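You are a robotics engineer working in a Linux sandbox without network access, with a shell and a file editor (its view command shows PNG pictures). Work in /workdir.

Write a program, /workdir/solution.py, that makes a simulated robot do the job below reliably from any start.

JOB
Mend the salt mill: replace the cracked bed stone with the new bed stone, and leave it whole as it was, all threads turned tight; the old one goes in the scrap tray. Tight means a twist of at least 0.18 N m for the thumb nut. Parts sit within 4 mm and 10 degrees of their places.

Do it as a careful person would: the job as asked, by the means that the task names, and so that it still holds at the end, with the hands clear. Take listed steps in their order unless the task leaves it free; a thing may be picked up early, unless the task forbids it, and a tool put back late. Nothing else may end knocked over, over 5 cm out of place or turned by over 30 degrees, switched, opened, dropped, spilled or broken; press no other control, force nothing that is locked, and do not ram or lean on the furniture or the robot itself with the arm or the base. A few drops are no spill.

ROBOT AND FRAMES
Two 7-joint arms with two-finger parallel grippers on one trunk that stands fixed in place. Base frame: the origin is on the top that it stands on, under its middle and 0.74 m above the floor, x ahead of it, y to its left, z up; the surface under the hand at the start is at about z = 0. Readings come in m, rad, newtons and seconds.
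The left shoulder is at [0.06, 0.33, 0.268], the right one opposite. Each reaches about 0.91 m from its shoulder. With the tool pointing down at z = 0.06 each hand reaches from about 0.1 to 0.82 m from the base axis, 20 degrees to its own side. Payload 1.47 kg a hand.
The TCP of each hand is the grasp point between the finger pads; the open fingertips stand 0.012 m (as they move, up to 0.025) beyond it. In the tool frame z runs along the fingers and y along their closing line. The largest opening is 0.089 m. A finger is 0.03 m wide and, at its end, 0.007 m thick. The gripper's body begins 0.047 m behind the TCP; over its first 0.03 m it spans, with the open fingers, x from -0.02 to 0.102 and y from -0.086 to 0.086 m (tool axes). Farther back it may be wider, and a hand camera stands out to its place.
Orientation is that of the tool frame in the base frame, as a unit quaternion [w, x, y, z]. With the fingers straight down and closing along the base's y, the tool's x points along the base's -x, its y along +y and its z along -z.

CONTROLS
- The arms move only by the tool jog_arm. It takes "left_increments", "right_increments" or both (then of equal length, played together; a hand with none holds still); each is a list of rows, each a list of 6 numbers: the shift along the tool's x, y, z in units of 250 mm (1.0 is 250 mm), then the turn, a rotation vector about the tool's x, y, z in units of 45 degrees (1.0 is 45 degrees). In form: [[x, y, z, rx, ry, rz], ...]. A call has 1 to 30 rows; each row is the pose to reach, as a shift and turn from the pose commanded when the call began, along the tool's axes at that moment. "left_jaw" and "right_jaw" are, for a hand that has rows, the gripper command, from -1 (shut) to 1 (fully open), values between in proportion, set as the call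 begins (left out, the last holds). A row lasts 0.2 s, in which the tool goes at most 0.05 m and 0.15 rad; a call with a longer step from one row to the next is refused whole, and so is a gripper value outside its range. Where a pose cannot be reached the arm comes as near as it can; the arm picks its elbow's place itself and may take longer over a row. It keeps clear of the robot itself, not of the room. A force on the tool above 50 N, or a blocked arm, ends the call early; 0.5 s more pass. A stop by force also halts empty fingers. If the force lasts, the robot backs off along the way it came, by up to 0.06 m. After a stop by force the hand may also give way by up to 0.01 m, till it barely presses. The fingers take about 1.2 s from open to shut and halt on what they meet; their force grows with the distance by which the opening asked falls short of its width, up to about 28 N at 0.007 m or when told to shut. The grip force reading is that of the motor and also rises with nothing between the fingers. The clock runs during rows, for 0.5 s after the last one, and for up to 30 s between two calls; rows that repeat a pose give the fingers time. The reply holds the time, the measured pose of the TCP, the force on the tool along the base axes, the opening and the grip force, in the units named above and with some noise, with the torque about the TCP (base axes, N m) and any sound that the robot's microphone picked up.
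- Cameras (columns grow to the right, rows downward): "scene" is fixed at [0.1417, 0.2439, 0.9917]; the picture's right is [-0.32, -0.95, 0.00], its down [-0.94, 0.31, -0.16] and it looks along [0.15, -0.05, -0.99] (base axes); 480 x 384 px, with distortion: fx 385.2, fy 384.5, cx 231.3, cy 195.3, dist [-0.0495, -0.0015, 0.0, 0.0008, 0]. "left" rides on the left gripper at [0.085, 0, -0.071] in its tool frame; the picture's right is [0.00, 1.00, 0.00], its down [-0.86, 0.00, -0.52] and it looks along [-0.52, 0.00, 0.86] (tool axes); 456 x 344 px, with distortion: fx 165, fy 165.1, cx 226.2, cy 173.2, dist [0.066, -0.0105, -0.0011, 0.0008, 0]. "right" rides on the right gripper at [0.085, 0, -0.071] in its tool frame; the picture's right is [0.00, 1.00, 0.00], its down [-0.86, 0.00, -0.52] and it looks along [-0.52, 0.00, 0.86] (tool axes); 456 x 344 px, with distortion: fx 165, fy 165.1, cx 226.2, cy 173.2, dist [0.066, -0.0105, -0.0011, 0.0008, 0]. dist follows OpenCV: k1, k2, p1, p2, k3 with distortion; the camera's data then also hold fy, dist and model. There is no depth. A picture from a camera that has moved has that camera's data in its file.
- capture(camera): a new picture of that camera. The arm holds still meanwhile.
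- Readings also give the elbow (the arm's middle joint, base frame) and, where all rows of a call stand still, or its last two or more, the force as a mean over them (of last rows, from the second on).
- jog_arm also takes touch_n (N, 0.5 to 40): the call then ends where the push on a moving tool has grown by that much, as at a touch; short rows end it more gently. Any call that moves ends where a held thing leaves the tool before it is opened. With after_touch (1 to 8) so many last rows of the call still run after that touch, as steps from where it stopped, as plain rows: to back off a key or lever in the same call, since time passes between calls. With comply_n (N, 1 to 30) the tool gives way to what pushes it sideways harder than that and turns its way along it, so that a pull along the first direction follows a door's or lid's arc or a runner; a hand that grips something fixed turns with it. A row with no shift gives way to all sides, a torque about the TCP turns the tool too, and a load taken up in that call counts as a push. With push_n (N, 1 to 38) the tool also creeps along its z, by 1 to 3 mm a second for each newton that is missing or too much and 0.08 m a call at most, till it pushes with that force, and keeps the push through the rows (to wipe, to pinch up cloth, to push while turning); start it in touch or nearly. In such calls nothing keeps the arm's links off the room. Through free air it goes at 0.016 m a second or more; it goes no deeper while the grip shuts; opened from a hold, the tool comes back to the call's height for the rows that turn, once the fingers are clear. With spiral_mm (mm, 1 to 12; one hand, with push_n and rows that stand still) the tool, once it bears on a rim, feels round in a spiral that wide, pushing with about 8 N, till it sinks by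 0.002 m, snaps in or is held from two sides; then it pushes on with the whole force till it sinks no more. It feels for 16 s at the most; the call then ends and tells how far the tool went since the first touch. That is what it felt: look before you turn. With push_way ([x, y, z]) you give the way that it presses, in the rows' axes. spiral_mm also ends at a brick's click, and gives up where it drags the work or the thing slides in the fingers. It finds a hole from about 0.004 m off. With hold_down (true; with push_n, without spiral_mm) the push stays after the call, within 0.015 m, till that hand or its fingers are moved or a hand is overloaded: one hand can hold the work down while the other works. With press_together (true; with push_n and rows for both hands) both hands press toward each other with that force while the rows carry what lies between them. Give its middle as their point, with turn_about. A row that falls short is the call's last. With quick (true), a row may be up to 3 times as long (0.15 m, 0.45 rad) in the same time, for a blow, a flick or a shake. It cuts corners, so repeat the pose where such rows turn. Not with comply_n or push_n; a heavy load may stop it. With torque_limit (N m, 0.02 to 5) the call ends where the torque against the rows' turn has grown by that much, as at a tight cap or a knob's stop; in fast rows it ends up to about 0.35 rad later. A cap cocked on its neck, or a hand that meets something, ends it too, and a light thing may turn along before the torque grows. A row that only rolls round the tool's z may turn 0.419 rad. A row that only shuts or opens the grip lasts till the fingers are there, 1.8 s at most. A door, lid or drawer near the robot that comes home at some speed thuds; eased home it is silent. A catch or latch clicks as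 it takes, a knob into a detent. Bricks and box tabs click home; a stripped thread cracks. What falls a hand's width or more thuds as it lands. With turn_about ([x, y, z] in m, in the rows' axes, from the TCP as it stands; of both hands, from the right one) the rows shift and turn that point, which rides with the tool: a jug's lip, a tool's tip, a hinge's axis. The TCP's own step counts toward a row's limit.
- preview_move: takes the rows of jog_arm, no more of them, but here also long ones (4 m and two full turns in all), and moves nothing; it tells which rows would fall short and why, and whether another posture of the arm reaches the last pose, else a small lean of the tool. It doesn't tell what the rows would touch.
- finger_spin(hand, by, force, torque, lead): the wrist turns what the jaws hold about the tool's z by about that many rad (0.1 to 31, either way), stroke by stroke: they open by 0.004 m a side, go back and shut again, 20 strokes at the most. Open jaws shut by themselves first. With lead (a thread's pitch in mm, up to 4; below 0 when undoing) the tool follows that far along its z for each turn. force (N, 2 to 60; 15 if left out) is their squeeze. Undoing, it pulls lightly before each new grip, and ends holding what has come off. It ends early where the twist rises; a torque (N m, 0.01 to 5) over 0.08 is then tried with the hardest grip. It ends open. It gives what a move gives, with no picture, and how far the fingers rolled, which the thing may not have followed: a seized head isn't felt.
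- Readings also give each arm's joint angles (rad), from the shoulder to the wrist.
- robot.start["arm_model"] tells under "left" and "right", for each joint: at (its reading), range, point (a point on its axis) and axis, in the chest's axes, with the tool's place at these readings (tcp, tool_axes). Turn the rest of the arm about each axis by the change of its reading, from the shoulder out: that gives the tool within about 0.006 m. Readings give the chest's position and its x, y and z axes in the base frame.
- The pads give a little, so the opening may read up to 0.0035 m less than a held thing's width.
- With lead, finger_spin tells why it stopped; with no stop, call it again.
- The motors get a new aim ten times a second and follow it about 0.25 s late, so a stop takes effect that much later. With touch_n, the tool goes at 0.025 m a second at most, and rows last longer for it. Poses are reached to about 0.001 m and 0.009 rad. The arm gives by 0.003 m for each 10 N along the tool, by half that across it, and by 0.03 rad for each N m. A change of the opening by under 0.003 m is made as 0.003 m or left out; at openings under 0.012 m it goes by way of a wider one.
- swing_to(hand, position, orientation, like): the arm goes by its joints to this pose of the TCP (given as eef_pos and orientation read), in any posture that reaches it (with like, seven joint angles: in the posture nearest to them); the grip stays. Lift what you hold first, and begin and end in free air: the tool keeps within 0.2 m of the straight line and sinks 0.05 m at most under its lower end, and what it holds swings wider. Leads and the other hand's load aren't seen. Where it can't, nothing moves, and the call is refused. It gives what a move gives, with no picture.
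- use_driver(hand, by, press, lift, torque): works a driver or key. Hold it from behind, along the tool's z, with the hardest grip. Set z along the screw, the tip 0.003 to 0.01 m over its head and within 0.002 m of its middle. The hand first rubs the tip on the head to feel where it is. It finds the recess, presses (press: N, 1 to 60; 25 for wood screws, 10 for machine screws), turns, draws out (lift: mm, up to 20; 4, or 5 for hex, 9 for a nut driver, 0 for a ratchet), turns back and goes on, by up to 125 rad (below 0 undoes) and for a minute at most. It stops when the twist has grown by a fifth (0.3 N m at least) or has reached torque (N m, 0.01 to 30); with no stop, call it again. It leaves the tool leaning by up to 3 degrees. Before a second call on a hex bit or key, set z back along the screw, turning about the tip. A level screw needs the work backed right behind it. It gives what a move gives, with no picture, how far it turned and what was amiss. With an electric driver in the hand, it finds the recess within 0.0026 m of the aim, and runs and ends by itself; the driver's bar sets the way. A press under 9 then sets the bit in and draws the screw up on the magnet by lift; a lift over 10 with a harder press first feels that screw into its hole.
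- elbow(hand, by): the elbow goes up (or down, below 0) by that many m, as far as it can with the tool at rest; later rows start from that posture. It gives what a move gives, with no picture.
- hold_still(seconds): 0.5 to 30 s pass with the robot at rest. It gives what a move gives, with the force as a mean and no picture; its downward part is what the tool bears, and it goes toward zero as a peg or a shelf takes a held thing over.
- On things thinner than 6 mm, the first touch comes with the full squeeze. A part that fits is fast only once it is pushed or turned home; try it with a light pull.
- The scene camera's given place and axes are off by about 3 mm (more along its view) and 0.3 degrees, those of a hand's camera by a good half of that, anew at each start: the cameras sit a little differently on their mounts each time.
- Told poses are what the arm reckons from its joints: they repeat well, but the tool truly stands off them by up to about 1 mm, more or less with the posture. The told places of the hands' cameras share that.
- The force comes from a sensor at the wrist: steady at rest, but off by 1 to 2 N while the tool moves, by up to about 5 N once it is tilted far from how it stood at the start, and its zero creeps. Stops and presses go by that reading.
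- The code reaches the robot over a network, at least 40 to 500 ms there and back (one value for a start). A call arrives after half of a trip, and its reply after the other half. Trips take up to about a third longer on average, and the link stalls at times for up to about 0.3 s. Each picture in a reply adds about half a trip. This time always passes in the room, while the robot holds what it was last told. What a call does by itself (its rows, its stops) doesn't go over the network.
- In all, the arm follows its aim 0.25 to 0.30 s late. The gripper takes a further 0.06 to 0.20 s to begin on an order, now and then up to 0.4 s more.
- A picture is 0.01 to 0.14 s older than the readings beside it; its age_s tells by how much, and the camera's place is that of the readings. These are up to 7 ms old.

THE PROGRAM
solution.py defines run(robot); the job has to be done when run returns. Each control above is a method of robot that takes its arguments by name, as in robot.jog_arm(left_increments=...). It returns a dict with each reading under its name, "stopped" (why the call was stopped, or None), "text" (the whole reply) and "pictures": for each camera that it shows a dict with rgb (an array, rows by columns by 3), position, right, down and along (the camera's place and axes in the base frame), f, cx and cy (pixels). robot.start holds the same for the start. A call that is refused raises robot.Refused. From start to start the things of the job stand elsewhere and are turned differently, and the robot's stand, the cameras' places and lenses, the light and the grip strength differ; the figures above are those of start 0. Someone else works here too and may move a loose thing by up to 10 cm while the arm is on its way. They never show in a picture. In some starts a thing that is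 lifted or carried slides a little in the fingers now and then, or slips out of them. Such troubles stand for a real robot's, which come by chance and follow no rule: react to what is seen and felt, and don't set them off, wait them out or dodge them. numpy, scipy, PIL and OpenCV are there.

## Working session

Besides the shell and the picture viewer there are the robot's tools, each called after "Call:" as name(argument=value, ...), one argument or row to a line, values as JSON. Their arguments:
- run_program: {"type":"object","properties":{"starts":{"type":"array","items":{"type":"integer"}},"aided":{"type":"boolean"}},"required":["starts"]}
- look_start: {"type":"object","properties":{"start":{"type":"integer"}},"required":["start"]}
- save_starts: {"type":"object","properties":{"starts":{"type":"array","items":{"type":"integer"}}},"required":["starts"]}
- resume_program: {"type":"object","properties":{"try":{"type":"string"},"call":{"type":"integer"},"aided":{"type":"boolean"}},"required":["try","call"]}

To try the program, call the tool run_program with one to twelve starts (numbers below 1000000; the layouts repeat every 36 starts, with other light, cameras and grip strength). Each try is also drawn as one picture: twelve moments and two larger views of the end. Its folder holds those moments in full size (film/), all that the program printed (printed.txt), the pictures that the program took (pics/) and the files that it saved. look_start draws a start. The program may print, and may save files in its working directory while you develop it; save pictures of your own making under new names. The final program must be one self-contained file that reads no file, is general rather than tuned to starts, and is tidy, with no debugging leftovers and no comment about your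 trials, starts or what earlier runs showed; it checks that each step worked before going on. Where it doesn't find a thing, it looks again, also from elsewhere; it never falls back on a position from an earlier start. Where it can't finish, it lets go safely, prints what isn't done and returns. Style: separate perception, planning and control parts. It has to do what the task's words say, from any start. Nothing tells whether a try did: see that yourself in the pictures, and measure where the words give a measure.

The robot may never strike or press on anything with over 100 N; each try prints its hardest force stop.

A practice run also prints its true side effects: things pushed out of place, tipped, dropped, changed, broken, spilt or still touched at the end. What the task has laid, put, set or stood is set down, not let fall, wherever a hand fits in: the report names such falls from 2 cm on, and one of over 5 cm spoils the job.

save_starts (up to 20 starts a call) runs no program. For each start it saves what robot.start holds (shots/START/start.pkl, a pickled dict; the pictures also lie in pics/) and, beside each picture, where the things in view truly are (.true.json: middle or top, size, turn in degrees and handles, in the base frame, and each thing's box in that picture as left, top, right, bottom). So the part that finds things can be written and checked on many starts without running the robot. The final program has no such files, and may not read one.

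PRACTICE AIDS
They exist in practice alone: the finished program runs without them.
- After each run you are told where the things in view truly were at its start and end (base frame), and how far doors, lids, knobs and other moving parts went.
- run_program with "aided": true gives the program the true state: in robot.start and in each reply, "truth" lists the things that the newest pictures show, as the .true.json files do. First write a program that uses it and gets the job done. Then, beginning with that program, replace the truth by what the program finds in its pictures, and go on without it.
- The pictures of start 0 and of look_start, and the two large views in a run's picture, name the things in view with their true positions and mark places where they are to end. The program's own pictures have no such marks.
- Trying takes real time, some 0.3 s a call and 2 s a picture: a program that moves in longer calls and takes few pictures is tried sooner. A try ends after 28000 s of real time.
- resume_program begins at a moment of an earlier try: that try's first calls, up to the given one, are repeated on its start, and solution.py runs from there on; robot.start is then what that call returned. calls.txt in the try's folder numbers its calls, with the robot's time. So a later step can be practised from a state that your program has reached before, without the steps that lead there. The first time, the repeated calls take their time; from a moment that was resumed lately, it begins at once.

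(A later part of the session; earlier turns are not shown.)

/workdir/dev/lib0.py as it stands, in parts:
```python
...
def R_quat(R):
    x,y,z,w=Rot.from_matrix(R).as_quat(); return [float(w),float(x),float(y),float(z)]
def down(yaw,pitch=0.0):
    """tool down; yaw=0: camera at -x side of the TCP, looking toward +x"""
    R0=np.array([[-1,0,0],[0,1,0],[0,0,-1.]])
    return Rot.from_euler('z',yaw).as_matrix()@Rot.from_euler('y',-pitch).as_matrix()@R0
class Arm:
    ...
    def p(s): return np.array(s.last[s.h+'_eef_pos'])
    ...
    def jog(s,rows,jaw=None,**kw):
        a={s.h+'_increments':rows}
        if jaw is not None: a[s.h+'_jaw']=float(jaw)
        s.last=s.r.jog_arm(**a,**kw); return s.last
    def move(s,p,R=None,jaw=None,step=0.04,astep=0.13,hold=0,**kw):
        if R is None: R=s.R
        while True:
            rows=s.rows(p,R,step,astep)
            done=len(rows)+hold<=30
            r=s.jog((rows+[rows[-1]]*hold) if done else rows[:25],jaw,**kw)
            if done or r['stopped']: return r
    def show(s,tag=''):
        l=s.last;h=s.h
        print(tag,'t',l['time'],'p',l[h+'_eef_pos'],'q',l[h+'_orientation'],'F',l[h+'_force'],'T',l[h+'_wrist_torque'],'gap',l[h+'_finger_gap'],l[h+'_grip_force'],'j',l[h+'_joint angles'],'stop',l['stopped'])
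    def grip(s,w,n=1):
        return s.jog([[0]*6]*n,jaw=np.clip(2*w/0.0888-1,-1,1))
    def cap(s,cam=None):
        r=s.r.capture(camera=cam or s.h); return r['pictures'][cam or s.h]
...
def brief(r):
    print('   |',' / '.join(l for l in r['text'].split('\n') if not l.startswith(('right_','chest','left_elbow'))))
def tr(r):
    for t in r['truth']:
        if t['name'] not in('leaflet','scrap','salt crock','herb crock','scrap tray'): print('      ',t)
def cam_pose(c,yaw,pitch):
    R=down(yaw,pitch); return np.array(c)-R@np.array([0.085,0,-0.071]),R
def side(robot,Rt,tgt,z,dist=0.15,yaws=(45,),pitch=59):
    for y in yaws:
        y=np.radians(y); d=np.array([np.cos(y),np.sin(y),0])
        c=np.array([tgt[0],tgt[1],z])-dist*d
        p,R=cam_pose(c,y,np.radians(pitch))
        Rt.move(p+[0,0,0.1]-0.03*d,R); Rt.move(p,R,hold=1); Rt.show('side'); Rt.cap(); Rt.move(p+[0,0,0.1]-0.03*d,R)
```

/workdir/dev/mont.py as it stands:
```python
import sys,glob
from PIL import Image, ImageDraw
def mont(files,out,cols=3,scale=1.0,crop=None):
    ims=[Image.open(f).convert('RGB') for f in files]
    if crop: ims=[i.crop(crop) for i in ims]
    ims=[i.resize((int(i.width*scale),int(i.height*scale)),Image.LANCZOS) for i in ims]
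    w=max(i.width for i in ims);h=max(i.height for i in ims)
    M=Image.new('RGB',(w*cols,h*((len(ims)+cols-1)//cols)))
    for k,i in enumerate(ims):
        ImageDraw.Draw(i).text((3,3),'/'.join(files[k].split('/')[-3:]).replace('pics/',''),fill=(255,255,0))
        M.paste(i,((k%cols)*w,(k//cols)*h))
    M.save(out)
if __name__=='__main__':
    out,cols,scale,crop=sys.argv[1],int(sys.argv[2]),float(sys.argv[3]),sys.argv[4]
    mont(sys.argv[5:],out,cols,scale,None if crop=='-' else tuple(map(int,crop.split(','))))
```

View /workdir/runs/007_start33/film.png

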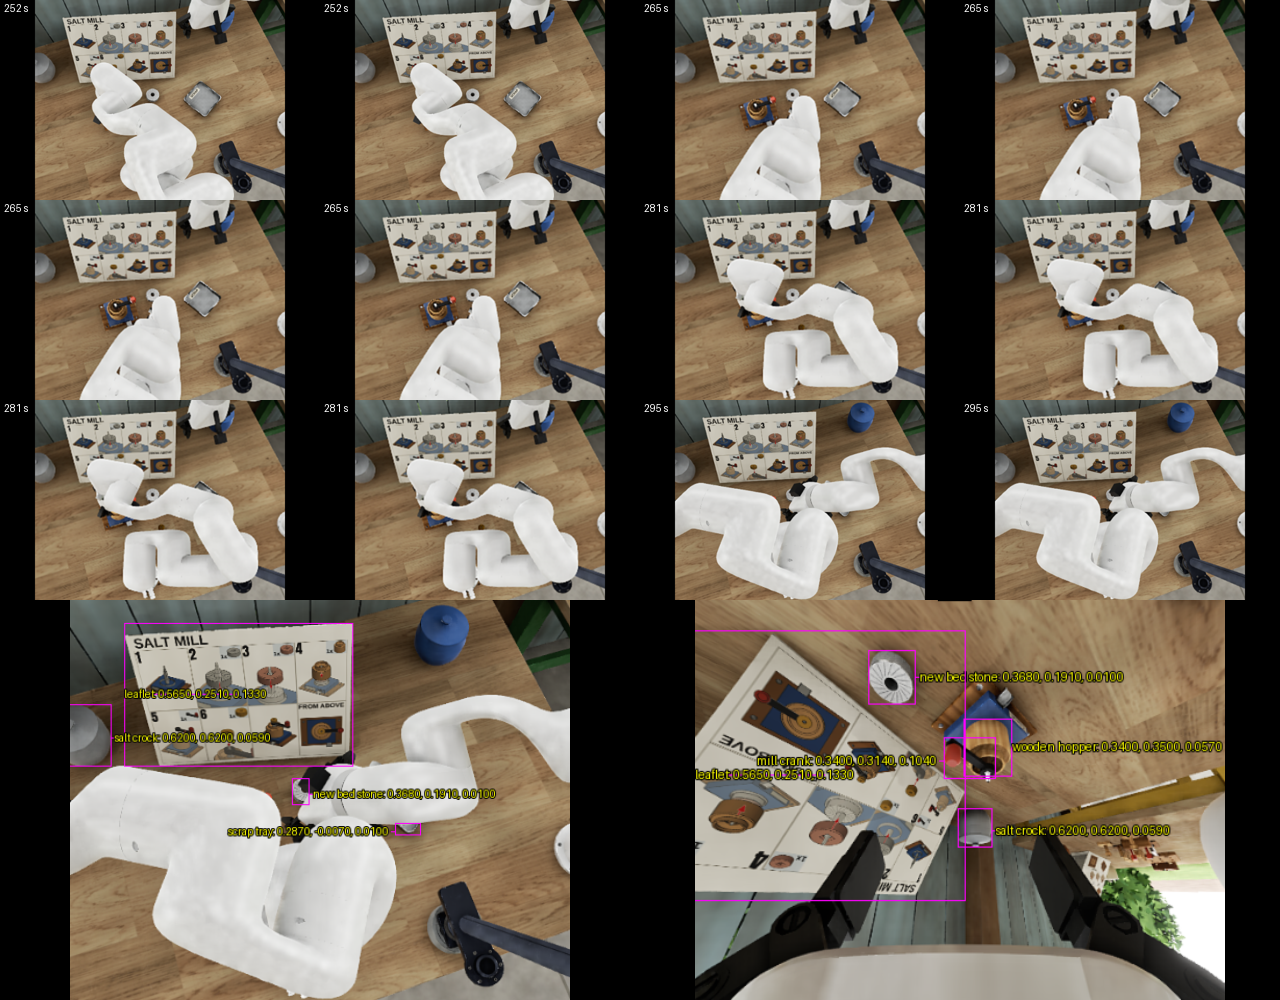

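```bash
cd /workdir && cat >> dev/lib0.py <<'E'
def rod(a,t):
    K=np.array([[0,-a[2],a[1]],[a[2],0,-a[0]],[-a[1],a[0],0]])
    return np.eye(3)+np.sin(t)*K+(1-np.cos(t))*K@K
class Kin:
    def __init__(s,m,chest=(0,0,0.268)):
        s.at=np.array(m['at']); s.rng=np.array(m['range']); s.pt=np.array(m['point'])+chest
        s.ax=np.array(m['axis']); s.ax/=np.linalg.norm(s.ax,axis=1)[:,None]
        s.tcp=np.array(m['tcp'])+chest; s.Rt=np.array(m['tool_axes']).T
    def fk(s,q):
        R=np.eye(3);t=np.zeros(3);P=[];A=[]
        for i in range(7):
            P.append(R@s.pt[i]+t);A.append(R@s.ax[i])
            Ri=rod(s.ax[i],q[i]-s.at[i]); t=R@(s.pt[i]-Ri@s.pt[i])+t; R=R@Ri
        return R@s.tcp+t,R@s.Rt,np.array(P),np.array(A)
    def ik(s,p,R,q0,fix=(2,)):
        q=np.array(q0,float); free=[i for i in range(7) if i not in fix]
        for _ in range(200):
            t,Q,P,A=s.fk(q); e=np.r_[p-t,0.3*Rot.from_matrix(R@Q.T).as_rotvec()]
            if np.linalg.norm(e)<1e-5: break
            J=np.r_[np.cross(A,t-P).T,0.3*A.T][:,free]
            d=J.T@np.linalg.solve(J@J.T+1e-4*np.eye(6),e); d*=min(1,0.3/np.abs(d).max())
            q[free]+=d; q[6]=(q[6]+np.pi)%(2*np.pi)-np.pi; q=np.clip(q,s.rng[:,0],s.rng[:,1])
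        return q,np.linalg.norm(e)
MODEL=pickle.load(open('/workdir/shots/0/start.pkl','rb'))['arm_model']
KIN={h:Kin(MODEL[h]) for h in('left','right')}
def natural(h,p,R):
    k=KIN[h]; b=k.pt[0]; a=np.arctan2(p[1]-b[1],p[0]-b[0])*k.ax[0][2]
    return k.ik(np.array(p,float),R,[a,0,0,2.2,0,1.0,0])
def swing(A,p,R):
    q,e=natural(A.h,p,R); print('swing',np.round(q,2),e)
    A.last=A.r.swing_to(hand=A.h,position=list(map(float,p)),orientation=R_quat(R),like=list(map(float,q))); A.show('swung')
E
cat > dev/t.py <<'E'
exec(open('/workdir/dev/lib0.py').read())
np.set_printoptions(precision=3,suppress=True,linewidth=150)
for h in('left','right'):
    k=KIN[h]
    t,R,P,A=k.fk(np.zeros(7)); print(h,t,R,P,A,sep='\n')
print(KIN['left'].fk([0.424, -0.469, 0.44, 3.154, 0.449, 0.463, 2.77])[:2])
for d in [0.12,0.15,0.18,0.2,0.25,0.3,0.5,0.65,0.7,0.72]:
    for z in [0.025,0.06,0.13,0.22]:
        print(d,z,*natural('left',[0.06+d,0.33,z],down(-1.5)))
E
python3 dev/t.py
```

```text
left
[-0.041  0.33   1.15 ]
[[-1.  0.  0.]
 [-0. -1.  0.]
 [ 0.  0.  1.]]
[[ 0.06   0.33   0.268]
 [ 0.06   0.33   0.268]
 [ 0.06   0.33   0.561]
 [ 0.113  0.33   0.561]
 [ 0.035  0.33   0.903]
 [ 0.035  0.33   0.903]
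 [-0.041  0.33   1.   ]]
[[ 0.  0. -1.]
 [-0.  1.  0.]
 [ 0. -0. -1.]
 [-0.  1. -0.]
 [ 0. -0. -1.]
 [-0.  1. -0.]
 [-0. -0. -1.]]
right
[-0.041 -0.33   1.15 ]
[[-1. -0. -0.]
 [ 0. -1. -0.]
 [-0. -0.  1.]]
[[ 0.06  -0.33   0.268]
 [ 0.06  -0.33   0.268]
 [ 0.06  -0.33   0.561]
 [ 0.112 -0.33   0.561]
 [ 0.035 -0.33   0.903]
 [ 0.035 -0.33   0.903]
 [-0.041 -0.33   1.   ]]
[[ 0.  0.  1.]
 [ 0.  1.  0.]
 [-0.  0.  1.]
 [ 0.  1.  0.]
 [-0.  0.  1.]
 [ 0.  1.  0.]
 [-0. -0.  1.]]
(array([0.22 , 0.2  , 0.027]), array([[-0.707,  0.707, -0.004],
       [ 0.707,  0.707,  0.003],
       [ 0.005, -0.001, -1.   ]]))
0.12 0.025 [ 0.    -2.025  0.     3.159  0.     1.889  1.641] 0.14701763332181608
0.12 0.06 [ 0.    -2.025  0.     3.159  0.     1.822  1.641] 0.12645813824788496
0.12 0.13 [ 0.    -1.675  0.     3.159  0.     1.599  1.641] 0.031186161389807017
0.12 0.22 [-0.    -1.475  0.     2.924  0.     1.692  1.641] 1.6341971281991678e-07
0.15 0.025 [ 0.    -2.025  0.     3.159  0.     1.692  1.641] 0.19103206737396
0.15 0.06 [ 0.    -1.446  0.     3.159  0.     1.221  1.641] 0.12402764839746212
0.15 0.13 [ 0.    -1.375  0.     3.159  0.     1.349  1.641] 0.0049049336476301025
0.15 0.22 [ 0.    -1.31   0.     2.895  0.     1.556  1.641] 4.043360224877538e-08
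0.18 0.025 [ 0.    -0.656  0.     3.159  0.     0.526  1.641] 0.07520600667538002
0.18 0.06 [ 0.    -0.902  0.     3.159  0.     0.801  1.641] 0.0536589766456936
0.18 0.13 [ 0.    -1.12   0.     3.103  0.     1.159  1.641] 7.274269093155579e-08
0.18 0.22 [ 0.    -1.149  0.     2.854  0.     1.436  1.641] 5.475548588205887e-06
0.2 0.025 [ 0.    -0.476  0.     3.159  0.     0.424  1.641] 0.023581142135690833
0.2 0.06 [ 0.    -0.714  0.     3.159  0.     0.682  1.641] 0.009355153461958697
0.2 0.13 [ 0.    -0.974  0.     3.054  0.     1.062  1.641] 9.909758783218516e-06
0.2 0.22 [ 0.    -1.045  0.     2.82   0.     1.366  1.641] 4.035442595884129e-06
0.25 0.025 [ 0.    -0.242  0.     3.024  0.     0.36   1.641] 2.004409675053307e-07
0.25 0.06 [ 0.    -0.424  0.     3.009  0.     0.557  1.641] 2.6950474619684125e-06
0.25 0.13 [ 0.    -0.676  0.     2.919  0.     0.898  1.641] 3.2694904617926456e-06
0.25 0.22 [ 0.    -0.804  0.     2.718  0.     1.228  1.641] 2.2359939410301076e-06
0.3 0.025 [ 0.    -0.078  0.     2.855  0.     0.364  1.641] 8.911400521399475e-06
0.3 0.06 [ 0.    -0.223  0.     2.844  0.     0.521  1.641] 3.3927824954247752e-06
0.3 0.13 [ 0.    -0.444  0.     2.77   0.     0.816  1.641] 1.431402748289146e-06
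0.3 0.22 [ 0.    -0.59   0.     2.595  0.     1.136  1.642] 1.3988934869273606e-06
0.5 0.025 [0.    0.426 0.    2.125 0.    0.591 1.642] 2.0918964024107467e-06
0.5 0.06 [0.    0.348 0.    2.118 0.    0.676 1.642] 1.6405704414460302e-06
0.5 0.13 [0.    0.218 0.    2.068 0.    0.856 1.642] 1.1345549002070676e-06
0.5 0.22 [0.    0.108 0.    1.936 0.    1.098 1.642] 1.1944913920990741e-06
0.65 0.025 [0.    0.856 0.    1.374 0.    0.912 1.642] 2.3833352174220466e-07
0.65 0.06 [0.    0.8   0.    1.365 0.    0.976 1.642] 2.331967351640841e-07
0.65 0.13 [0.    0.714 0.    1.304 0.    1.124 1.642] 3.189764469836603e-07
0.65 0.22 [0.    0.669 0.    1.121 0.    1.352 1.642] 1.3044192179090562e-06
0.7 0.025 [0.    1.085 0.    0.957 0.    1.099 1.642] 7.517307348151608e-06
0.7 0.06 [0.    1.037 0.    0.944 0.    1.161 1.642] 8.143799490021423e-06
0.7 0.13 [0.    0.983 0.    0.839 0.    1.32  1.642] 1.1998313013164556e-06
0.7 0.22 [ 0.     1.142  0.     0.295 -0.     1.7    1.642] 0.00585914766278846
0.72 0.025 [0.    1.255 0.    0.646 0.    1.241 1.642] 5.305728929122775e-06
0.72 0.06 [0.    1.217 0.    0.614 0.    1.31  1.642] 1.9268010293302464e-06
0.72 0.13 [0.    1.262 0.    0.335 0.    1.54  1.642] 0.003635882775329065
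0.72 0.22 [0.    0.96  0.    0.648 0.    1.509 1.642] 0.02168721791182379
```

```bash
cd /workdir && cat > dev/e2.py <<'E'
def run(robot):
    L=Arm(robot,'left'); Rt=Arm(robot,'right')
    L.move([0.34,0.35,0.3],down(0))
    swing(L,[0.20,0.68,0.35],down(0))
    Rt.last=L.last
    Rt.move([0.25,0.15,0.3],down(np.radians(45)))
    side(robot,Rt,[0.34,0.335],0.095,0.155,(40,))
    side(robot,Rt,[0.34,0.335],0.085,0.155,(60,))
E
cat dev/lib0.py dev/e2.py > solution.py
```

```text
(no output)
```

Call:
resume_program(
  try="006_start33",
  call=43,
  aided=true,
)

```text
start 33: the program ran to its end; ended at 294 s after 11 calls; force stops 0; side effects: none; picture: runs/008_start33/film.png
truly, at the start (base frame, m): new bed stone middle [0.368, 0.191, 0.01], turned 87.0 degrees; runner stone middle [0.34, 0.35, 0.056], turned -90.0 degrees; wooden hopper middle [0.34, 0.35, 0.057], turned -90.0 degrees; mill crank middle [0.34, 0.315, 0.106], turned -90.0 degrees; thumb nut middle [0.34, 0.35, 0.108], turned -90.0 degrees; scrap top [0.287, -0.007, 0.004], turned -60.0 degrees; scrap tray middle [0.287, -0.007, 0.01], turned -60.0 degrees; leaflet middle [0.565, 0.251, 0.133], turned -104.0 degrees
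truly, at the end (base frame, m): new bed stone middle [0.368, 0.191, 0.01], turned 87.0 degrees; runner stone middle [0.34, 0.35, 0.056], turned -90.0 degrees; wooden hopper middle [0.34, 0.35, 0.057], turned -90.0 degrees; mill crank middle [0.34, 0.314, 0.104], turned -89.0 degrees; thumb nut middle [0.221, 0.2, 0.008], turned -88.0 degrees; scrap tray middle [0.287, -0.007, 0.01], turned -60.0 degrees; leaflet middle [0.565, 0.251, 0.133], turned -104.0 degrees
swing [-1.19 -0.34  0.    2.03  0.    1.45  1.95] 1.7439840628158792e-06
swung t 285.3 p [0.1993, 0.6807, 0.3498] q [0.003, -0.002, 1.0, -0.002] F [-0.1, -0.4, 0.3] T [0.06, -0.01, -0.01] gap 0.0888 0.0 j [-1.176, -0.339, -0.017, 2.032, 0.002, 1.449, 1.951] stop None
side t 289.8 p [0.2636, 0.209, 0.2687] q [0.212, -0.356, 0.907, 0.078] F [-1.0, 0.8, 0.0] T [-0.12, -0.13, -0.09] gap 0.0888 0.0 j [0.948, 0.077, 0.333, 1.977, -0.389, 0.731, -2.37] stop None
side t 292.9 p [0.2638, 0.2102, 0.2684] q [0.212, -0.357, 0.907, 0.078] F [-0.9, 0.7, -0.1] T [-0.12, -0.13, -0.08] gap 0.0888 0.1 j [0.948, 0.08, 0.335, 1.976, -0.391, 0.731, -2.37] stop None
```

```bash
cd /workdir && cat runs/008_start33/calls.txt | tail -12; cat > dev/e2.py <<'E'
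def run(robot):
    L=Arm(robot,'left'); Rt=Arm(robot,'right')
    y=np.radians(40); d=np.array([np.cos(y),np.sin(y),0])
    c=np.array([0.34,0.335,0.095])-0.155*d
    p,R=cam_pose(c,y,np.radians(59)); print(p,R)
    rows=Rt.rows(p+[0,0,0.1]-0.03*d,R)
    print(robot.preview_move(right_increments=rows)['text'])
    r=Rt.jog(rows); print(r['text'])
E
cat dev/lib0.py dev/e2.py > solution.py
```

```text
43 281.4 s capture
44 283.6 s jog_arm
45 285.3 s swing_to
46 287.4 s jog_arm
47 288.9 s jog_arm
48 289.8 s jog_arm
49 290.0 s capture
50 291.0 s jog_arm
51 291.9 s jog_arm
52 292.9 s jog_arm
53 293.2 s capture
54 294.2 s jog_arm
```

Call:
resume_program(
  try="008_start33",
  call=46,
  aided=true,
)

```text
start 33: the program ran to its end; ended at 289 s after 2 calls; force stops 0; side effects: none; picture: runs/009_start33/film.png
truly, at the start (base frame, m): new bed stone middle [0.368, 0.191, 0.01], turned 87.0 degrees; runner stone middle [0.34, 0.35, 0.056], turned -90.0 degrees; wooden hopper middle [0.34, 0.35, 0.057], turned -90.0 degrees; mill crank middle [0.34, 0.315, 0.106], turned -90.0 degrees; thumb nut middle [0.34, 0.35, 0.108], turned -90.0 degrees; scrap top [0.287, -0.007, 0.004], turned -60.0 degrees; scrap tray middle [0.287, -0.007, 0.01], turned -60.0 degrees; leaflet middle [0.565, 0.251, 0.133], turned -104.0 degrees
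truly, at the end (base frame, m): new bed stone middle [0.368, 0.191, 0.01], turned 87.0 degrees; runner stone middle [0.34, 0.35, 0.056], turned -90.0 degrees; wooden hopper middle [0.34, 0.35, 0.057], turned -90.0 degrees; mill crank middle [0.34, 0.314, 0.104], turned -89.0 degrees; thumb nut middle [0.221, 0.2, 0.008], turned -88.0 degrees; scrap tray middle [0.287, -0.007, 0.01], turned -60.0 degrees; leaflet middle [0.565, 0.251, 0.133], turned -104.0 degrees
[0.30141979 0.30262736 0.13129152] [[-0.39454206 -0.64278761  0.65662825]
 [-0.33106009  0.76604444  0.55097652]
 [-0.8571673   0.         -0.51503807]]
right hand would fall short: row 4, 5, 6, 7, 8 (row 4: the arm would meet the other arm; short by 0.008 m and 0.052 rad; no clear posture reaches the last pose from here; it does with the tool turned by [-0.332, 0.401, 0.0] rad about the base axes)
time: 289.1
left_eef_pos: [0.1995, 0.6799, 0.3499]
left_orientation: [0.002, -0.001, 1.0, 0.0]
left_force: [-0.3, -0.3, 0.4]
left_wrist_torque: [0.06, -0.05, -0.02]
left_finger_gap: 0.0888
left_grip_force: 0.0
left_joint angles: [-1.176, -0.344, -0.014, 2.037, -0.002, 1.445, 1.953]
left_elbow: [0.04, 0.2851, 0.562]
right_eef_pos: [0.2629, 0.209, 0.2692]
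right_orientation: [0.213, -0.356, 0.907, 0.075]
right_force: [-0.9, 0.6, -0.1]
right_wrist_torque: [-0.1, -0.12, -0.07]
right_finger_gap: 0.0888
right_grip_force: 0.0
right_joint angles: [0.951, 0.077, 0.335, 1.974, -0.396, 0.74, -2.363]
right_elbow: [0.088, -0.2611, 0.556]
right hand out of reach, approached as far as the arm can: row 4 (row 4: the arm would meet the other arm; short by 0.008 m and 0.052 rad)
right joints allow a turn about the tool's z of: [0.873, 0.0]
chest position: [-0.0002, -0.0, 0.268]
chest axes: [[1.0, 0.0, 0.0], [0.0, 1.0, 0.0], [0.0, 0.0, 1.0]]
```

```bash
cd /workdir && cat > dev/e2.py <<'E'
def run(robot):
    L=Arm(robot,'left'); Rt=Arm(robot,'right')
    R=down(-np.pi/2)
    L.move([0.34,0.35,0.25],down(0))
    swing(L,[0.34,0.319,0.25],R)
    L.move([0.34,0.319,0.15],R,jaw=-0.2,hold=3); L.cap()
    r=L.move([0.34,0.319,0.0895+0.025],R,step=0.004,touch_n=4,hold=2); brief(r); L.cap()
    L.grip(0); brief(L.last)
    tr(robot.capture(camera='left'))
    r=L.move(L.p+[0,0,0.035],R,step=0.003,touch_n=8); brief(r)
    tr(robot.capture(camera='left'))
    if r['stopped']: return
    L.move([0.34,0.319,0.2],R)
    L.move([0.36,0.52,0.2],R)
    L.move([0.36,0.52,0.045],R)
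    r=L.move([0.36,0.52,0.02],R,step=0.002,touch_n=3); brief(r)
    tr(robot.capture(camera='left'))
    L.grip(0.04); L.move([0.36,0.52,0.07],R); tr(robot.capture(camera='left'))
    L.move([0.36,0.52,0.2],R)
    L.move([0.34,0.35,0.2],R,jaw=1)
    for y in [-90,-45,0]:
        L.move([0.34,0.35,0.135],down(np.radians(y))); L.show(); L.cap()
    L.move([0.38,0.35,0.135],down(0)); L.cap()
    L.move([0.42,0.35,0.135],down(0)); L.cap()
    L.move([0.34,0.35,0.135],down(0))
E
cat dev/lib0.py dev/e2.py > solution.py
```

```text
(no output)
```

Call:
resume_program(
  try="006_start33",
  call=43,
  aided=true,
)

```text
start 33: the program ran to its end; ended at 322 s after 31 calls; force stops 0; side effects: none; picture: runs/010_start33/film.png
truly, at the start (base frame, m): new bed stone middle [0.368, 0.191, 0.01], turned 87.0 degrees; runner stone middle [0.34, 0.35, 0.056], turned -90.0 degrees; wooden hopper middle [0.34, 0.35, 0.057], turned -90.0 degrees; mill crank middle [0.34, 0.315, 0.106], turned -90.0 degrees; thumb nut middle [0.34, 0.35, 0.108], turned -90.0 degrees; scrap top [0.287, -0.007, 0.004], turned -60.0 degrees; scrap tray middle [0.287, -0.007, 0.01], turned -60.0 degrees; leaflet middle [0.565, 0.251, 0.133], turned -104.0 degrees
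truly, at the end (base frame, m): new bed stone middle [0.368, 0.191, 0.01], turned 87.0 degrees; runner stone middle [0.34, 0.35, 0.056], turned -90.0 degrees; wooden hopper middle [0.34, 0.35, 0.057], turned -90.0 degrees; mill crank middle [0.36, 0.517, 0.018], turned -90.0 degrees; thumb nut middle [0.221, 0.2, 0.008], turned -88.0 degrees; scrap top [0.287, -0.007, 0.004], turned -60.0 degrees; leaflet middle [0.565, 0.251, 0.133], turned -104.0 degrees; scrap tray middle [0.287, -0.007, 0.01], turned -60.0 degrees; salt crock middle [0.62, 0.62, 0.059], turned -90.0 degrees
ientation: [-0.001, 0.709, 0.705, -0.001] / left_force: [-0.2, -0.2, 0.3] / left_wrist_torque: [-0.02, -0.04, -0.01] / left_finger_gap: 0.0141 / left_grip_force: 28.1 / left_joint angles: [-0.173, 0.052, -0.384, 2.665, 0.042, 0.431, 0.972] / left joints allow a turn about the tool's z of: [4.014, -2.094] / stopped in row 9 (left hand): the force on the tool changed by as much as was asked; the commanded pose now lies on the row's line, as far along as the tool got
       {'name': 'new bed stone', 'centre': [0.368, 0.191, 0.01], 'size': [0.056, 0.056, 0.02], 'yaw': 87.0, 'tilt': 0, 'foot_top_z': [0.0, 0.02]}
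       {'name': 'runner stone', 'centre': [0.34, 0.35, 0.056], 'size': [0.055, 0.055, 0.02], 'yaw': -90.0, 'tilt': 0, 'foot_top_z': [0.046, 0.066]}
       {'name': 'wooden hopper', 'centre': [0.34, 0.35, 0.057], 'size': [0.077, 0.077, 0.061], 'yaw': -90.0, 'tilt': 0, 'foot_top_z': [0.026, 0.087]}
       {'name': 'mill crank', 'centre': [0.36, 0.515, 0.022], 'size': [0.093, 0.024, 0.036], 'yaw': -90.0, 'tilt': 5, 'foot_top_z': [0.0, 0.044]}
       {'name': 'thumb nut', 'centre': [0.221, 0.2, 0.008], 'size': [0.028, 0.028, 0.016], 'yaw': -88.0, 'tilt': 0, 'foot_top_z': [0.0, 0.016]}
       {'name': 'new bed stone', 'centre': [0.368, 0.191, 0.01], 'size': [0.056, 0.056, 0.02], 'yaw': 87.0, 'tilt': 0, 'foot_top_z': [0.0, 0.02]}
       {'name': 'runner stone', 'centre': [0.34, 0.35, 0.056], 'size': [0.055, 0.055, 0.02], 'yaw': -90.0, 'tilt': 0, 'foot_top_z': [0.046, 0.066]}
       {'name': 'wooden hopper', 'centre': [0.34, 0.35, 0.057], 'size': [0.077, 0.077, 0.061], 'yaw': -90.0, 'tilt': 0, 'foot_top_z': [0.026, 0.087]}
       {'name': 'mill crank', 'centre': [0.36, 0.517, 0.018], 'size': [0.093, 0.024, 0.036], 'yaw': -90.0, 'tilt': 0, 'foot_top_z': [0.0, 0.036]}
       {'name': 'thumb nut', 'centre': [0.221, 0.2, 0.008], 'size': [0.028, 0.028, 0.016], 'yaw': -88.0, 'tilt': 0, 'foot_top_z': [0.0, 0.016]}
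 t 312.8 p [0.3389, 0.3501, 0.1354] q [-0.002, 0.705, 0.709, -0.002] F [-0.8, -0.4, 0.9] T [0.06, -0.11, -0.01] gap 0.0888 0.0 j [-0.054, -0.539, -0.017, 2.819, -0.012, 0.869, 1.517] stop None
 t 315.1 p [0.3403, 0.3493, 0.1357] q [0.001, 0.384, 0.924, 0.0] F [-0.7, -0.4, 0.1] T [0.06, -0.09, -0.01] gap 0.0888 0.1 j [-0.211, -0.546, 0.15, 2.819, 0.103, 0.866, 2.204] stop None
 t 317.6 p [0.3404, 0.3502, 0.1344] q [0.0, 0.0, 1.0, -0.001] F [-1.0, 0.3, 0.5] T [-0.05, -0.16, -0.01] gap 0.0888 0.1 j [-0.351, -0.557, 0.291, 2.817, 0.201, 0.871, 2.911] stop None
```

```bash
cd /workdir && d=$(ls -d runs/* | tail -1); cat $d/printed.txt | grep -v -e "new bed" -e "runner" -e "thumb" | sed 's/left_//g' | cut -c1-480; tail -1 $d/calls.txt; python3 dev/mont.py dev/v.png 4 2.0 110,40,350,300 $(ls $d/pics/*_left.png | tail -11)
```

```text
swing [ 0.04 -0.69  0.    2.57  0.    1.26  1.61] 1.1797568474373705e-06
swung t 285.8 p [0.3403, 0.3189, 0.2497] q [0.001, 0.707, 0.707, 0.001] F [-0.2, -0.1, 0.4] T [0.04, -0.02, -0.02] gap 0.0888 0.0 j [0.014, -0.689, 0.019, 2.571, 0.014, 1.258, 1.595] stop None
   | time: 291.1 / eef_pos: [0.34, 0.3192, 0.1141] / orientation: [-0.001, 0.705, 0.709, -0.001] / force: [-0.4, -0.1, 0.2] / mean force: [-0.41, -0.19, 0.26] / wrist_torque: [0.03, -0.05, -0.01] / finger_gap: 0.0359 / grip_force: 0.1 / joint angles: [0.0, -0.485, 0.042, 2.85, 0.028, 0.778, 1.593] / left joints allow a turn about the tool's z of: [5.585, -2.269]
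   | time: 292.9 / eef_pos: [0.34, 0.3192, 0.1142] / orientation: [-0.001, 0.705, 0.709, -0.001] / force: [-0.8, -0.5, 0.4] / mean force: [-0.68, -0.33, 0.38] / wrist_torque: [0.08, -0.05, 0.0] / finger_gap: 0.0141 / grip_force: 28.0 / joint angles: [0.0, -0.485, 0.044, 2.85, 0.028, 0.778, 1.593] / left joints allow a turn about the tool's z of: [5.585, -2.269]
       {'name': 'wooden hopper', 'centre': [0.34, 0.35, 0.057], 'size': [0.077, 0.077, 0.061], 'yaw': -90.0, 'tilt': 0, 'foot_top_z': [0.026, 0.087]}
       {'name': 'mill crank', 'centre': [0.34, 0.314, 0.104], 'size': [0.093, 0.024, 0.036], 'yaw': -90.0, 'tilt': 5, 'foot_top_z': [0.082, 0.126]}
   | time: 296.4 / eef_pos: [0.3402, 0.3188, 0.1494] / orientation: [-0.001, 0.708, 0.706, 0.0] / force: [-0.5, -0.4, -1.0] / wrist_torque: [0.08, -0.07, -0.01] / finger_gap: 0.0141 / grip_force: 28.1 / joint angles: [-0.002, -0.572, 0.042, 2.794, 0.028, 0.92, 1.585] / left joints allow a turn about the tool's z of: [5.585, -2.443]
       {'name': 'wooden hopper', 'centre': [0.34, 0.35, 0.057], 'size': [0.077, 0.077, 0.061], 'yaw': -90.0, 'tilt': 0, 'foot_top_z': [0.026, 0.087]}
       {'name': 'mill crank', 'centre': [0.341, 0.314, 0.14], 'size': [0.093, 0.024, 0.036], 'yaw': -90.0, 'tilt': 5, 'foot_top_z': [0.117, 0.162]}
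   | time: 305.4 / eef_pos: [0.3594, 0.52, 0.0318] / orientation: [-0.001, 0.709, 0.705, -0.001] / force: [-0.2, -0.2, 0.3] / wrist_torque: [-0.02, -0.04, -0.01] / finger_gap: 0.0141 / grip_force: 28.1 / joint angles: [-0.173, 0.052, -0.384, 2.665, 0.042, 0.431, 0.972] / left joints allow a turn about the tool's z of: [4.014, -2.094] / stopped in row 9 (left hand): the force on the tool changed by as much as was asked; the commanded pose now lies on the row's line, as far alo
       {'name': 'wooden hopper', 'centre': [0.34, 0.35, 0.057], 'size': [0.077, 0.077, 0.061], 'yaw': -90.0, 'tilt': 0, 'foot_top_z': [0.026, 0.087]}
       {'name': 'mill crank', 'centre': [0.36, 0.515, 0.022], 'size': [0.093, 0.024, 0.036], 'yaw': -90.0, 'tilt': 5, 'foot_top_z': [0.0, 0.044]}
       {'name': 'wooden hopper', 'centre': [0.34, 0.35, 0.057], 'size': [0.077, 0.077, 0.061], 'yaw': -90.0, 'tilt': 0, 'foot_top_z': [0.026, 0.087]}
       {'name': 'mill crank', 'centre': [0.36, 0.517, 0.018], 'size': [0.093, 0.024, 0.036], 'yaw': -90.0, 'tilt': 0, 'foot_top_z': [0.0, 0.036]}
 t 312.8 p [0.3389, 0.3501, 0.1354] q [-0.002, 0.705, 0.709, -0.002] F [-0.8, -0.4, 0.9] T [0.06, -0.11, -0.01] gap 0.0888 0.0 j [-0.054, -0.539, -0.017, 2.819, -0.012, 0.869, 1.517] stop None
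 t 315.1 p [0.3403, 0.3493, 0.1357] q [0.001, 0.384, 0.924, 0.0] F [-0.7, -0.4, 0.1] T [0.06, -0.09, -0.01] gap 0.0888 0.1 j [-0.211, -0.546, 0.15, 2.819, 0.103, 0.866, 2.204] stop None
 t 317.6 p [0.3404, 0.3502, 0.1344] q [0.0, 0.0, 1.0, -0.001] F [-1.0, 0.3, 0.5] T [-0.05, -0.16, -0.01] gap 0.0888 0.1 j [-0.351, -0.557, 0.291, 2.817, 0.201, 0.871, 2.911] stop None
74 321.5 s jog_arm
```

View /workdir/dev/v.png

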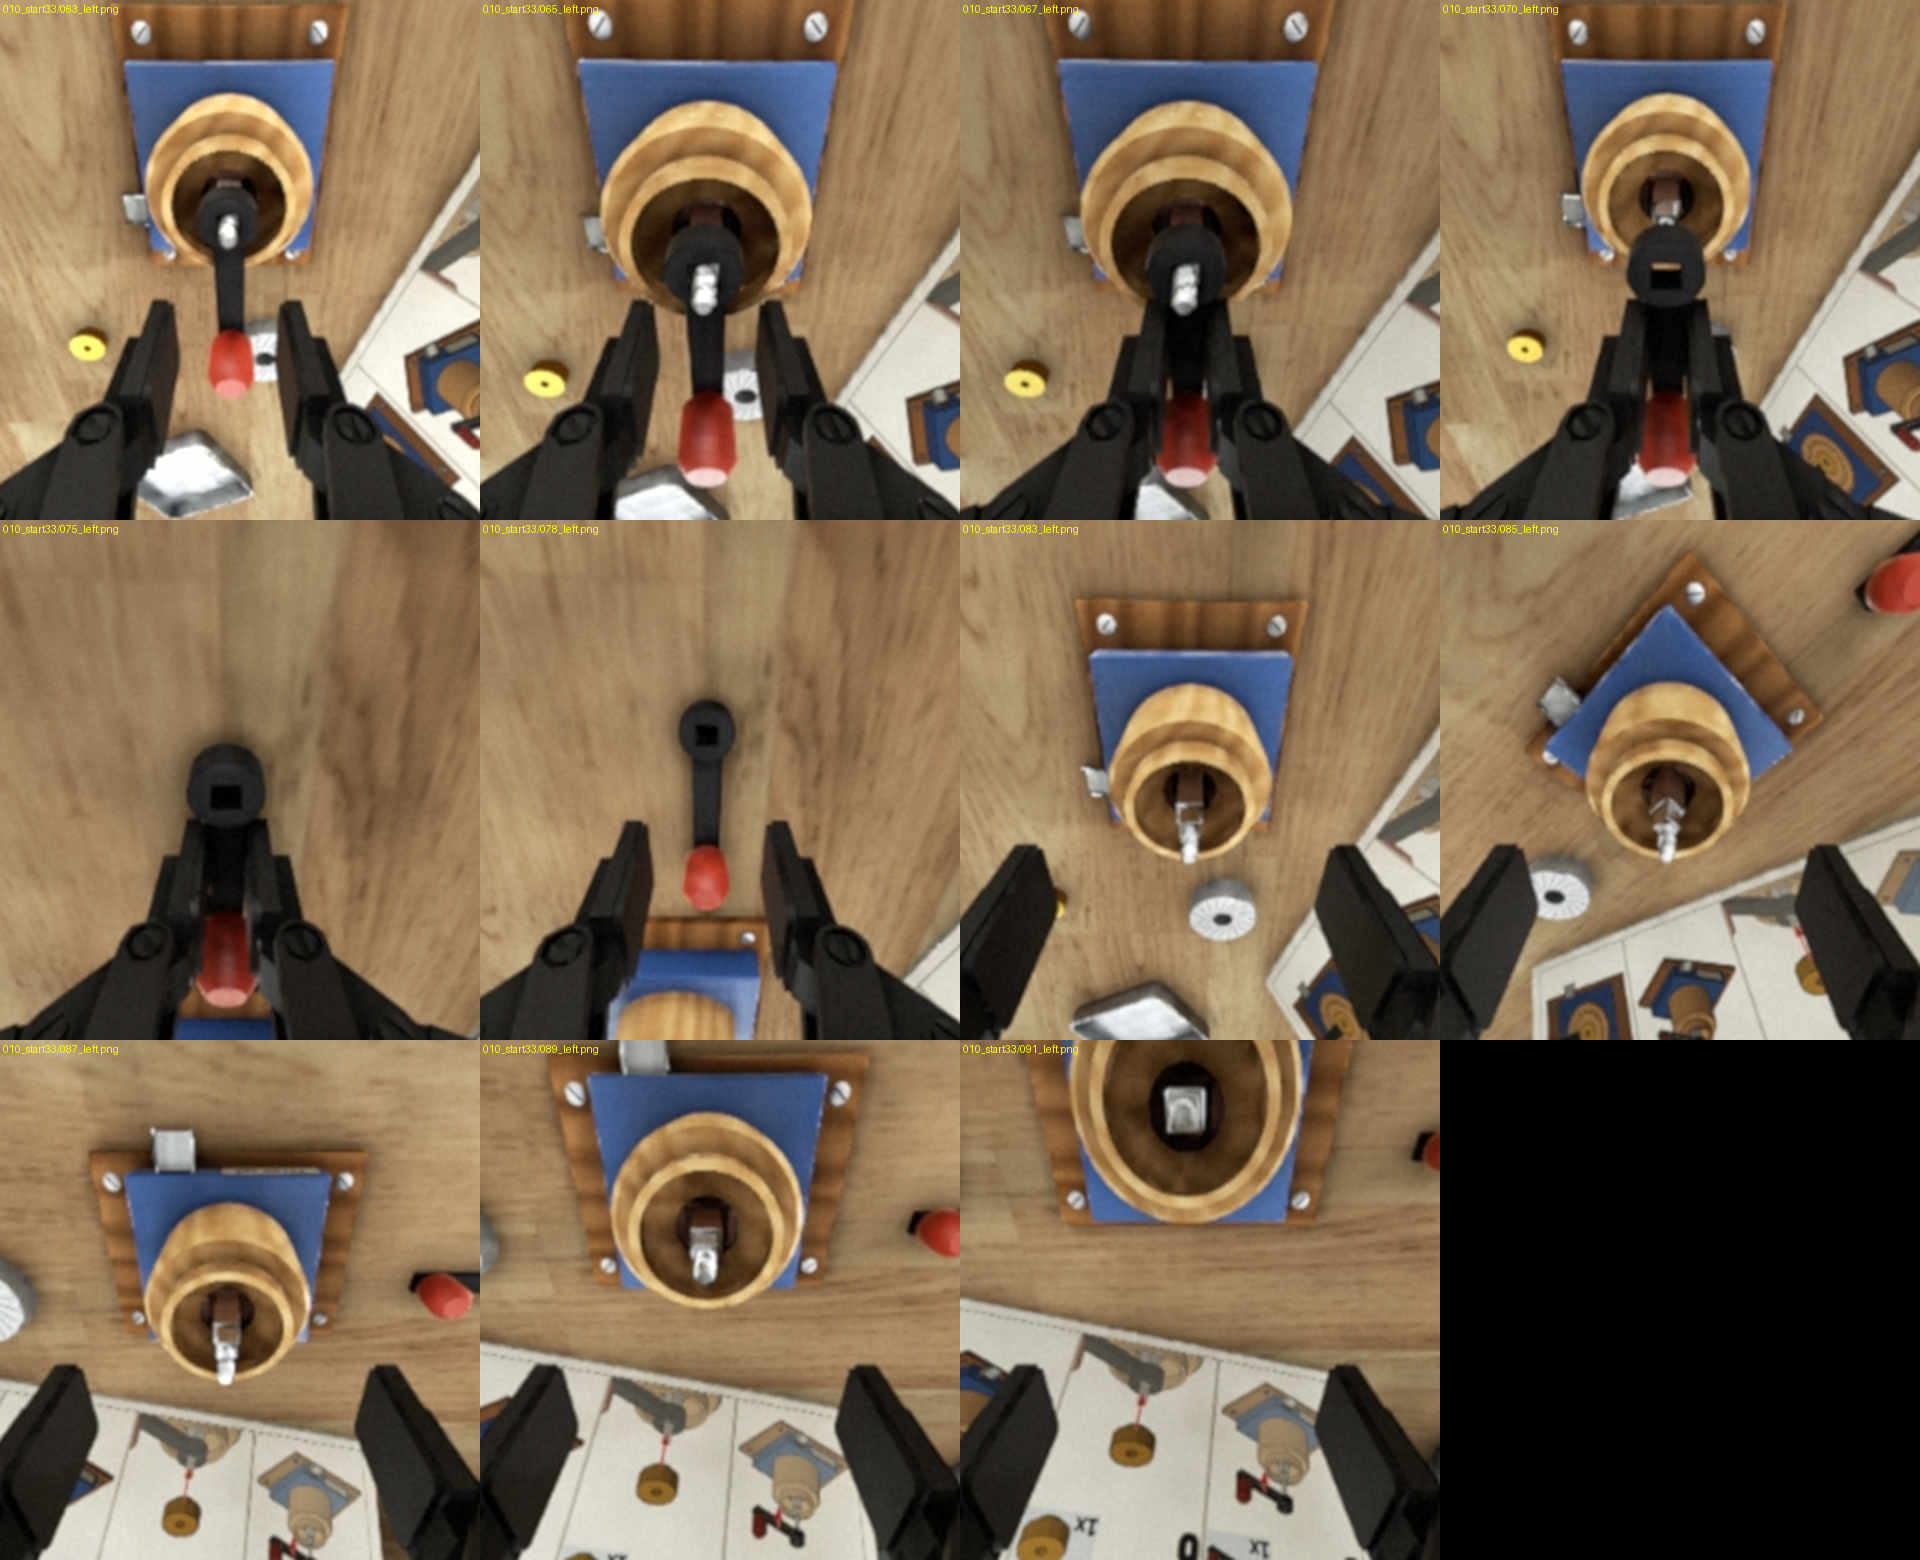

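```bash
cd /workdir && cat >> dev/lib0.py <<'E'
def trn(robot,*names):
    r=robot.capture(camera='left')
    for t in r['truth']:
        if any(n in t['name'] for n in names): print('      ',t)
def brief(r):
    print('   |',' / '.join(l.replace('left_','') for l in r['text'].split('\n') if not l.startswith(('right_','chest','left_elbow','left joints','left_joint'))))
E
cat > dev/e2.py <<'E'
def run(robot):
    L=Arm(robot,'left'); Rt=Arm(robot,'right')
    R=down(-np.pi/2)
    L.move([0.34,0.35,0.135],R,jaw=1)
    r=L.move([0.34,0.35,0.078],R,step=0.004,touch_n=4,hold=2); brief(r); L.cap()
    L.grip(0); brief(L.last)
    trn(robot,'hopper')
    r=L.move(L.p+[0,0,0.1],R,step=0.005,touch_n=10); brief(r)
    trn(robot,'hopper','runner')
    if r['stopped']: return
    L.move([0.34,0.35,0.21],R)
    L.move([0.24,0.60,0.21],R)
    L.move([0.24,0.60,0.065],R)
    r=L.move([0.24,0.60,0.04],R,step=0.002,touch_n=3); brief(r)
    trn(robot,'hopper')
    L.grip(0.09); L.move([0.24,0.60,0.12],R); trn(robot,'hopper')
    L.move([0.24,0.60,0.2],R)
    L.move([0.34,0.35,0.2],R,jaw=1)
    for y in [-90,-45,0]:
        L.move([0.34,0.35,0.12],down(np.radians(y))); L.show(); L.cap()
    L.move([0.38,0.35,0.12],down(0)); L.cap()
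    L.move([0.42,0.35,0.12],down(0)); L.cap()
    L.move([0.34,0.35,0.12],down(0))
    L.move([0.34,0.35,0.12],R)
    r=L.move([0.34,0.35,0.045],R,step=0.003,touch_n=3); brief(r); trn(robot,'stone')
    L.move([0.34,0.35,0.12],R)
E
cat dev/lib0.py dev/e2.py > solution.py
```

```text
(no output)
```

Call:
resume_program(
  try="010_start33",
  call=74,
  aided=true,
)

```text
start 33: the program ran to its end; ended at 373 s after 32 calls; force stops 0; side effects: none; picture: runs/011_start33/film.png
truly, at the start (base frame, m): new bed stone middle [0.368, 0.191, 0.01], turned 87.0 degrees; runner stone middle [0.34, 0.35, 0.056], turned -90.0 degrees; wooden hopper middle [0.34, 0.35, 0.057], turned -90.0 degrees; mill crank middle [0.34, 0.315, 0.106], turned -90.0 degrees; thumb nut middle [0.34, 0.35, 0.108], turned -90.0 degrees; scrap top [0.287, -0.007, 0.004], turned -60.0 degrees; scrap tray middle [0.287, -0.007, 0.01], turned -60.0 degrees; leaflet middle [0.565, 0.251, 0.133], turned -104.0 degrees
truly, at the end (base frame, m): new bed stone middle [0.368, 0.191, 0.01], turned 87.0 degrees; runner stone middle [0.34, 0.35, 0.056], turned -90.0 degrees; wooden hopper middle [0.24, 0.601, 0.031], turned -90.0 degrees; mill crank middle [0.36, 0.517, 0.018], turned -90.0 degrees; thumb nut middle [0.221, 0.2, 0.008], turned -88.0 degrees; cracked bed stone middle [0.34, 0.35, 0.036], turned -90.0 degrees; scrap top [0.287, -0.007, 0.004], turned -60.0 degrees; leaflet middle [0.565, 0.251, 0.133], turned -104.0 degrees; scrap tray middle [0.287, -0.007, 0.01], turned -60.0 degrees; salt crock middle [0.62, 0.62, 0.059], turned -90.0 degrees
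, 0.1786] / orientation: [-0.004, 0.708, 0.706, -0.001] / force: [-0.6, -0.3, -0.6] / wrist_torque: [0.04, -0.09, -0.02] / finger_gap: 0.0769 / grip_force: 27.0
       {'name': 'runner stone', 'centre': [0.34, 0.35, 0.056], 'size': [0.055, 0.055, 0.02], 'yaw': -90.0, 'tilt': 0, 'foot_top_z': [0.046, 0.066]}
       {'name': 'wooden hopper', 'centre': [0.341, 0.35, 0.157], 'size': [0.077, 0.077, 0.061], 'yaw': -91.0, 'tilt': 0, 'foot_top_z': [0.126, 0.188]}
   | time: 345.0 / eef_pos: [0.2399, 0.6014, 0.0523] / orientation: [-0.001, 0.706, 0.708, -0.001] / force: [-1.0, -0.8, 0.7] / wrist_torque: [0.09, -0.11, -0.02] / finger_gap: 0.0769 / grip_force: 26.9 / stopped in row 9 (left hand): the force on the tool changed by as much as was asked; the commanded pose now lies on the row's line, as far along as the tool got
       {'name': 'wooden hopper', 'centre': [0.24, 0.601, 0.031], 'size': [0.077, 0.077, 0.061], 'yaw': -90.0, 'tilt': 0, 'foot_top_z': [0.0, 0.061]}
       {'name': 'wooden hopper', 'centre': [0.24, 0.601, 0.031], 'size': [0.077, 0.077, 0.061], 'yaw': -90.0, 'tilt': 0, 'foot_top_z': [0.0, 0.061]}
 t 354.4 p [0.3398, 0.3488, 0.1199] q [0.002, 0.705, 0.71, -0.002] F [-0.9, -0.2, 0.2] T [0.03, -0.14, -0.02] gap 0.0888 0.2 j [-0.054, -0.503, -0.017, 2.845, -0.005, 0.799, 1.511] stop None
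 t 356.6 p [0.3406, 0.3505, 0.1201] q [0.0, 0.383, 0.924, 0.001] F [-0.6, -0.5, 0.1] T [0.07, -0.09, -0.01] gap 0.0888 0.2 j [-0.211, -0.506, 0.152, 2.843, 0.101, 0.799, 2.206] stop None
 t 359.0 p [0.3398, 0.3499, 0.1204] q [0.001, -0.001, 1.0, 0.002] F [-0.4, 0.2, 0.1] T [-0.03, -0.08, -0.01] gap 0.0888 0.1 j [-0.342, -0.522, 0.297, 2.841, 0.199, 0.812, 2.922] stop None
   | time: 371.3 / eef_pos: [0.3406, 0.3503, 0.0693] / orientation: [0.002, 0.705, 0.709, -0.001] / force: [-0.5, -0.2, 0.6] / wrist_torque: [0.03, -0.06, 0.0] / finger_gap: 0.0888 / grip_force: 0.0 / stopped in row 20 (left hand): the force on the tool changed by as much as was asked; the commanded pose now lies on the row's line, as far along as the tool got
       {'name': 'new bed stone', 'centre': [0.368, 0.191, 0.01], 'size': [0.056, 0.056, 0.02], 'yaw': 87.0, 'tilt': 0, 'foot_top_z': [0.0, 0.02]}
       {'name': 'runner stone', 'centre': [0.34, 0.35, 0.056], 'size': [0.055, 0.055, 0.02], 'yaw': -90.0, 'tilt': 0, 'foot_top_z': [0.046, 0.066]}
       {'name': 'cracked bed stone', 'centre': [0.34, 0.35, 0.036], 'size': [0.056, 0.056, 0.02], 'yaw': -90.0, 'tilt': 0, 'foot_top_z': [0.026, 0.046]}
```

```bash
cd /workdir && d=$(ls -d runs/* | tail -1); head -12 $d/printed.txt | cut -c1-400; tail -1 $d/calls.txt; python3 dev/mont.py dev/v.png 4 2.0 110,40,350,300 $(ls $d/pics/*_left.png | tail -11)
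```

```text
   | time: 328.9 / eef_pos: [0.3397, 0.3501, 0.078] / orientation: [0.0, 0.705, 0.709, 0.001] / force: [-0.4, 0.0, 0.6] / mean force: [-0.45, -0.26, 0.34] / wrist_torque: [0.01, -0.06, -0.01] / finger_gap: 0.0888 / grip_force: 0.1
   | time: 331.2 / eef_pos: [0.3398, 0.3501, 0.0782] / orientation: [0.0, 0.705, 0.709, 0.001] / force: [-0.5, 0.1, 0.7] / mean force: [-0.53, -0.19, 0.62] / wrist_torque: [0.03, -0.1, 0.0] / finger_gap: 0.0769 / grip_force: 27.5
       {'name': 'wooden hopper', 'centre': [0.34, 0.35, 0.057], 'size': [0.077, 0.077, 0.061], 'yaw': -90.0, 'tilt': 0, 'foot_top_z': [0.026, 0.087]}
   | time: 336.2 / eef_pos: [0.3404, 0.3498, 0.1786] / orientation: [-0.004, 0.708, 0.706, -0.001] / force: [-0.6, -0.3, -0.6] / wrist_torque: [0.04, -0.09, -0.02] / finger_gap: 0.0769 / grip_force: 27.0
       {'name': 'runner stone', 'centre': [0.34, 0.35, 0.056], 'size': [0.055, 0.055, 0.02], 'yaw': -90.0, 'tilt': 0, 'foot_top_z': [0.046, 0.066]}
       {'name': 'wooden hopper', 'centre': [0.341, 0.35, 0.157], 'size': [0.077, 0.077, 0.061], 'yaw': -91.0, 'tilt': 0, 'foot_top_z': [0.126, 0.188]}
   | time: 345.0 / eef_pos: [0.2399, 0.6014, 0.0523] / orientation: [-0.001, 0.706, 0.708, -0.001] / force: [-1.0, -0.8, 0.7] / wrist_torque: [0.09, -0.11, -0.02] / finger_gap: 0.0769 / grip_force: 26.9 / stopped in row 9 (left hand): the force on the tool changed by as much as was asked; the commanded pose now lies on the row's line, as far along as the tool got
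       {'name': 'wooden hopper', 'centre': [0.24, 0.601, 0.031], 'size': [0.077, 0.077, 0.061], 'yaw': -90.0, 'tilt': 0, 'foot_top_z': [0.0, 0.061]}
       {'name': 'wooden hopper', 'centre': [0.24, 0.601, 0.031], 'size': [0.077, 0.077, 0.061], 'yaw': -90.0, 'tilt': 0, 'foot_top_z': [0.0, 0.061]}
 t 354.4 p [0.3398, 0.3488, 0.1199] q [0.002, 0.705, 0.71, -0.002] F [-0.9, -0.2, 0.2] T [0.03, -0.14, -0.02] gap 0.0888 0.2 j [-0.054, -0.503, -0.017, 2.845, -0.005, 0.799, 1.511] stop None
 t 356.6 p [0.3406, 0.3505, 0.1201] q [0.0, 0.383, 0.924, 0.001] F [-0.6, -0.5, 0.1] T [0.07, -0.09, -0.01] gap 0.0888 0.2 j [-0.211, -0.506, 0.152, 2.843, 0.101, 0.799, 2.206] stop None
 t 359.0 p [0.3398, 0.3499, 0.1204] q [0.001, -0.001, 1.0, 0.002] F [-0.4, 0.2, 0.1] T [-0.03, -0.08, -0.01] gap 0.0888 0.1 j [-0.342, -0.522, 0.297, 2.841, 0.199, 0.812, 2.922] stop None
106 372.8 s jog_arm
```

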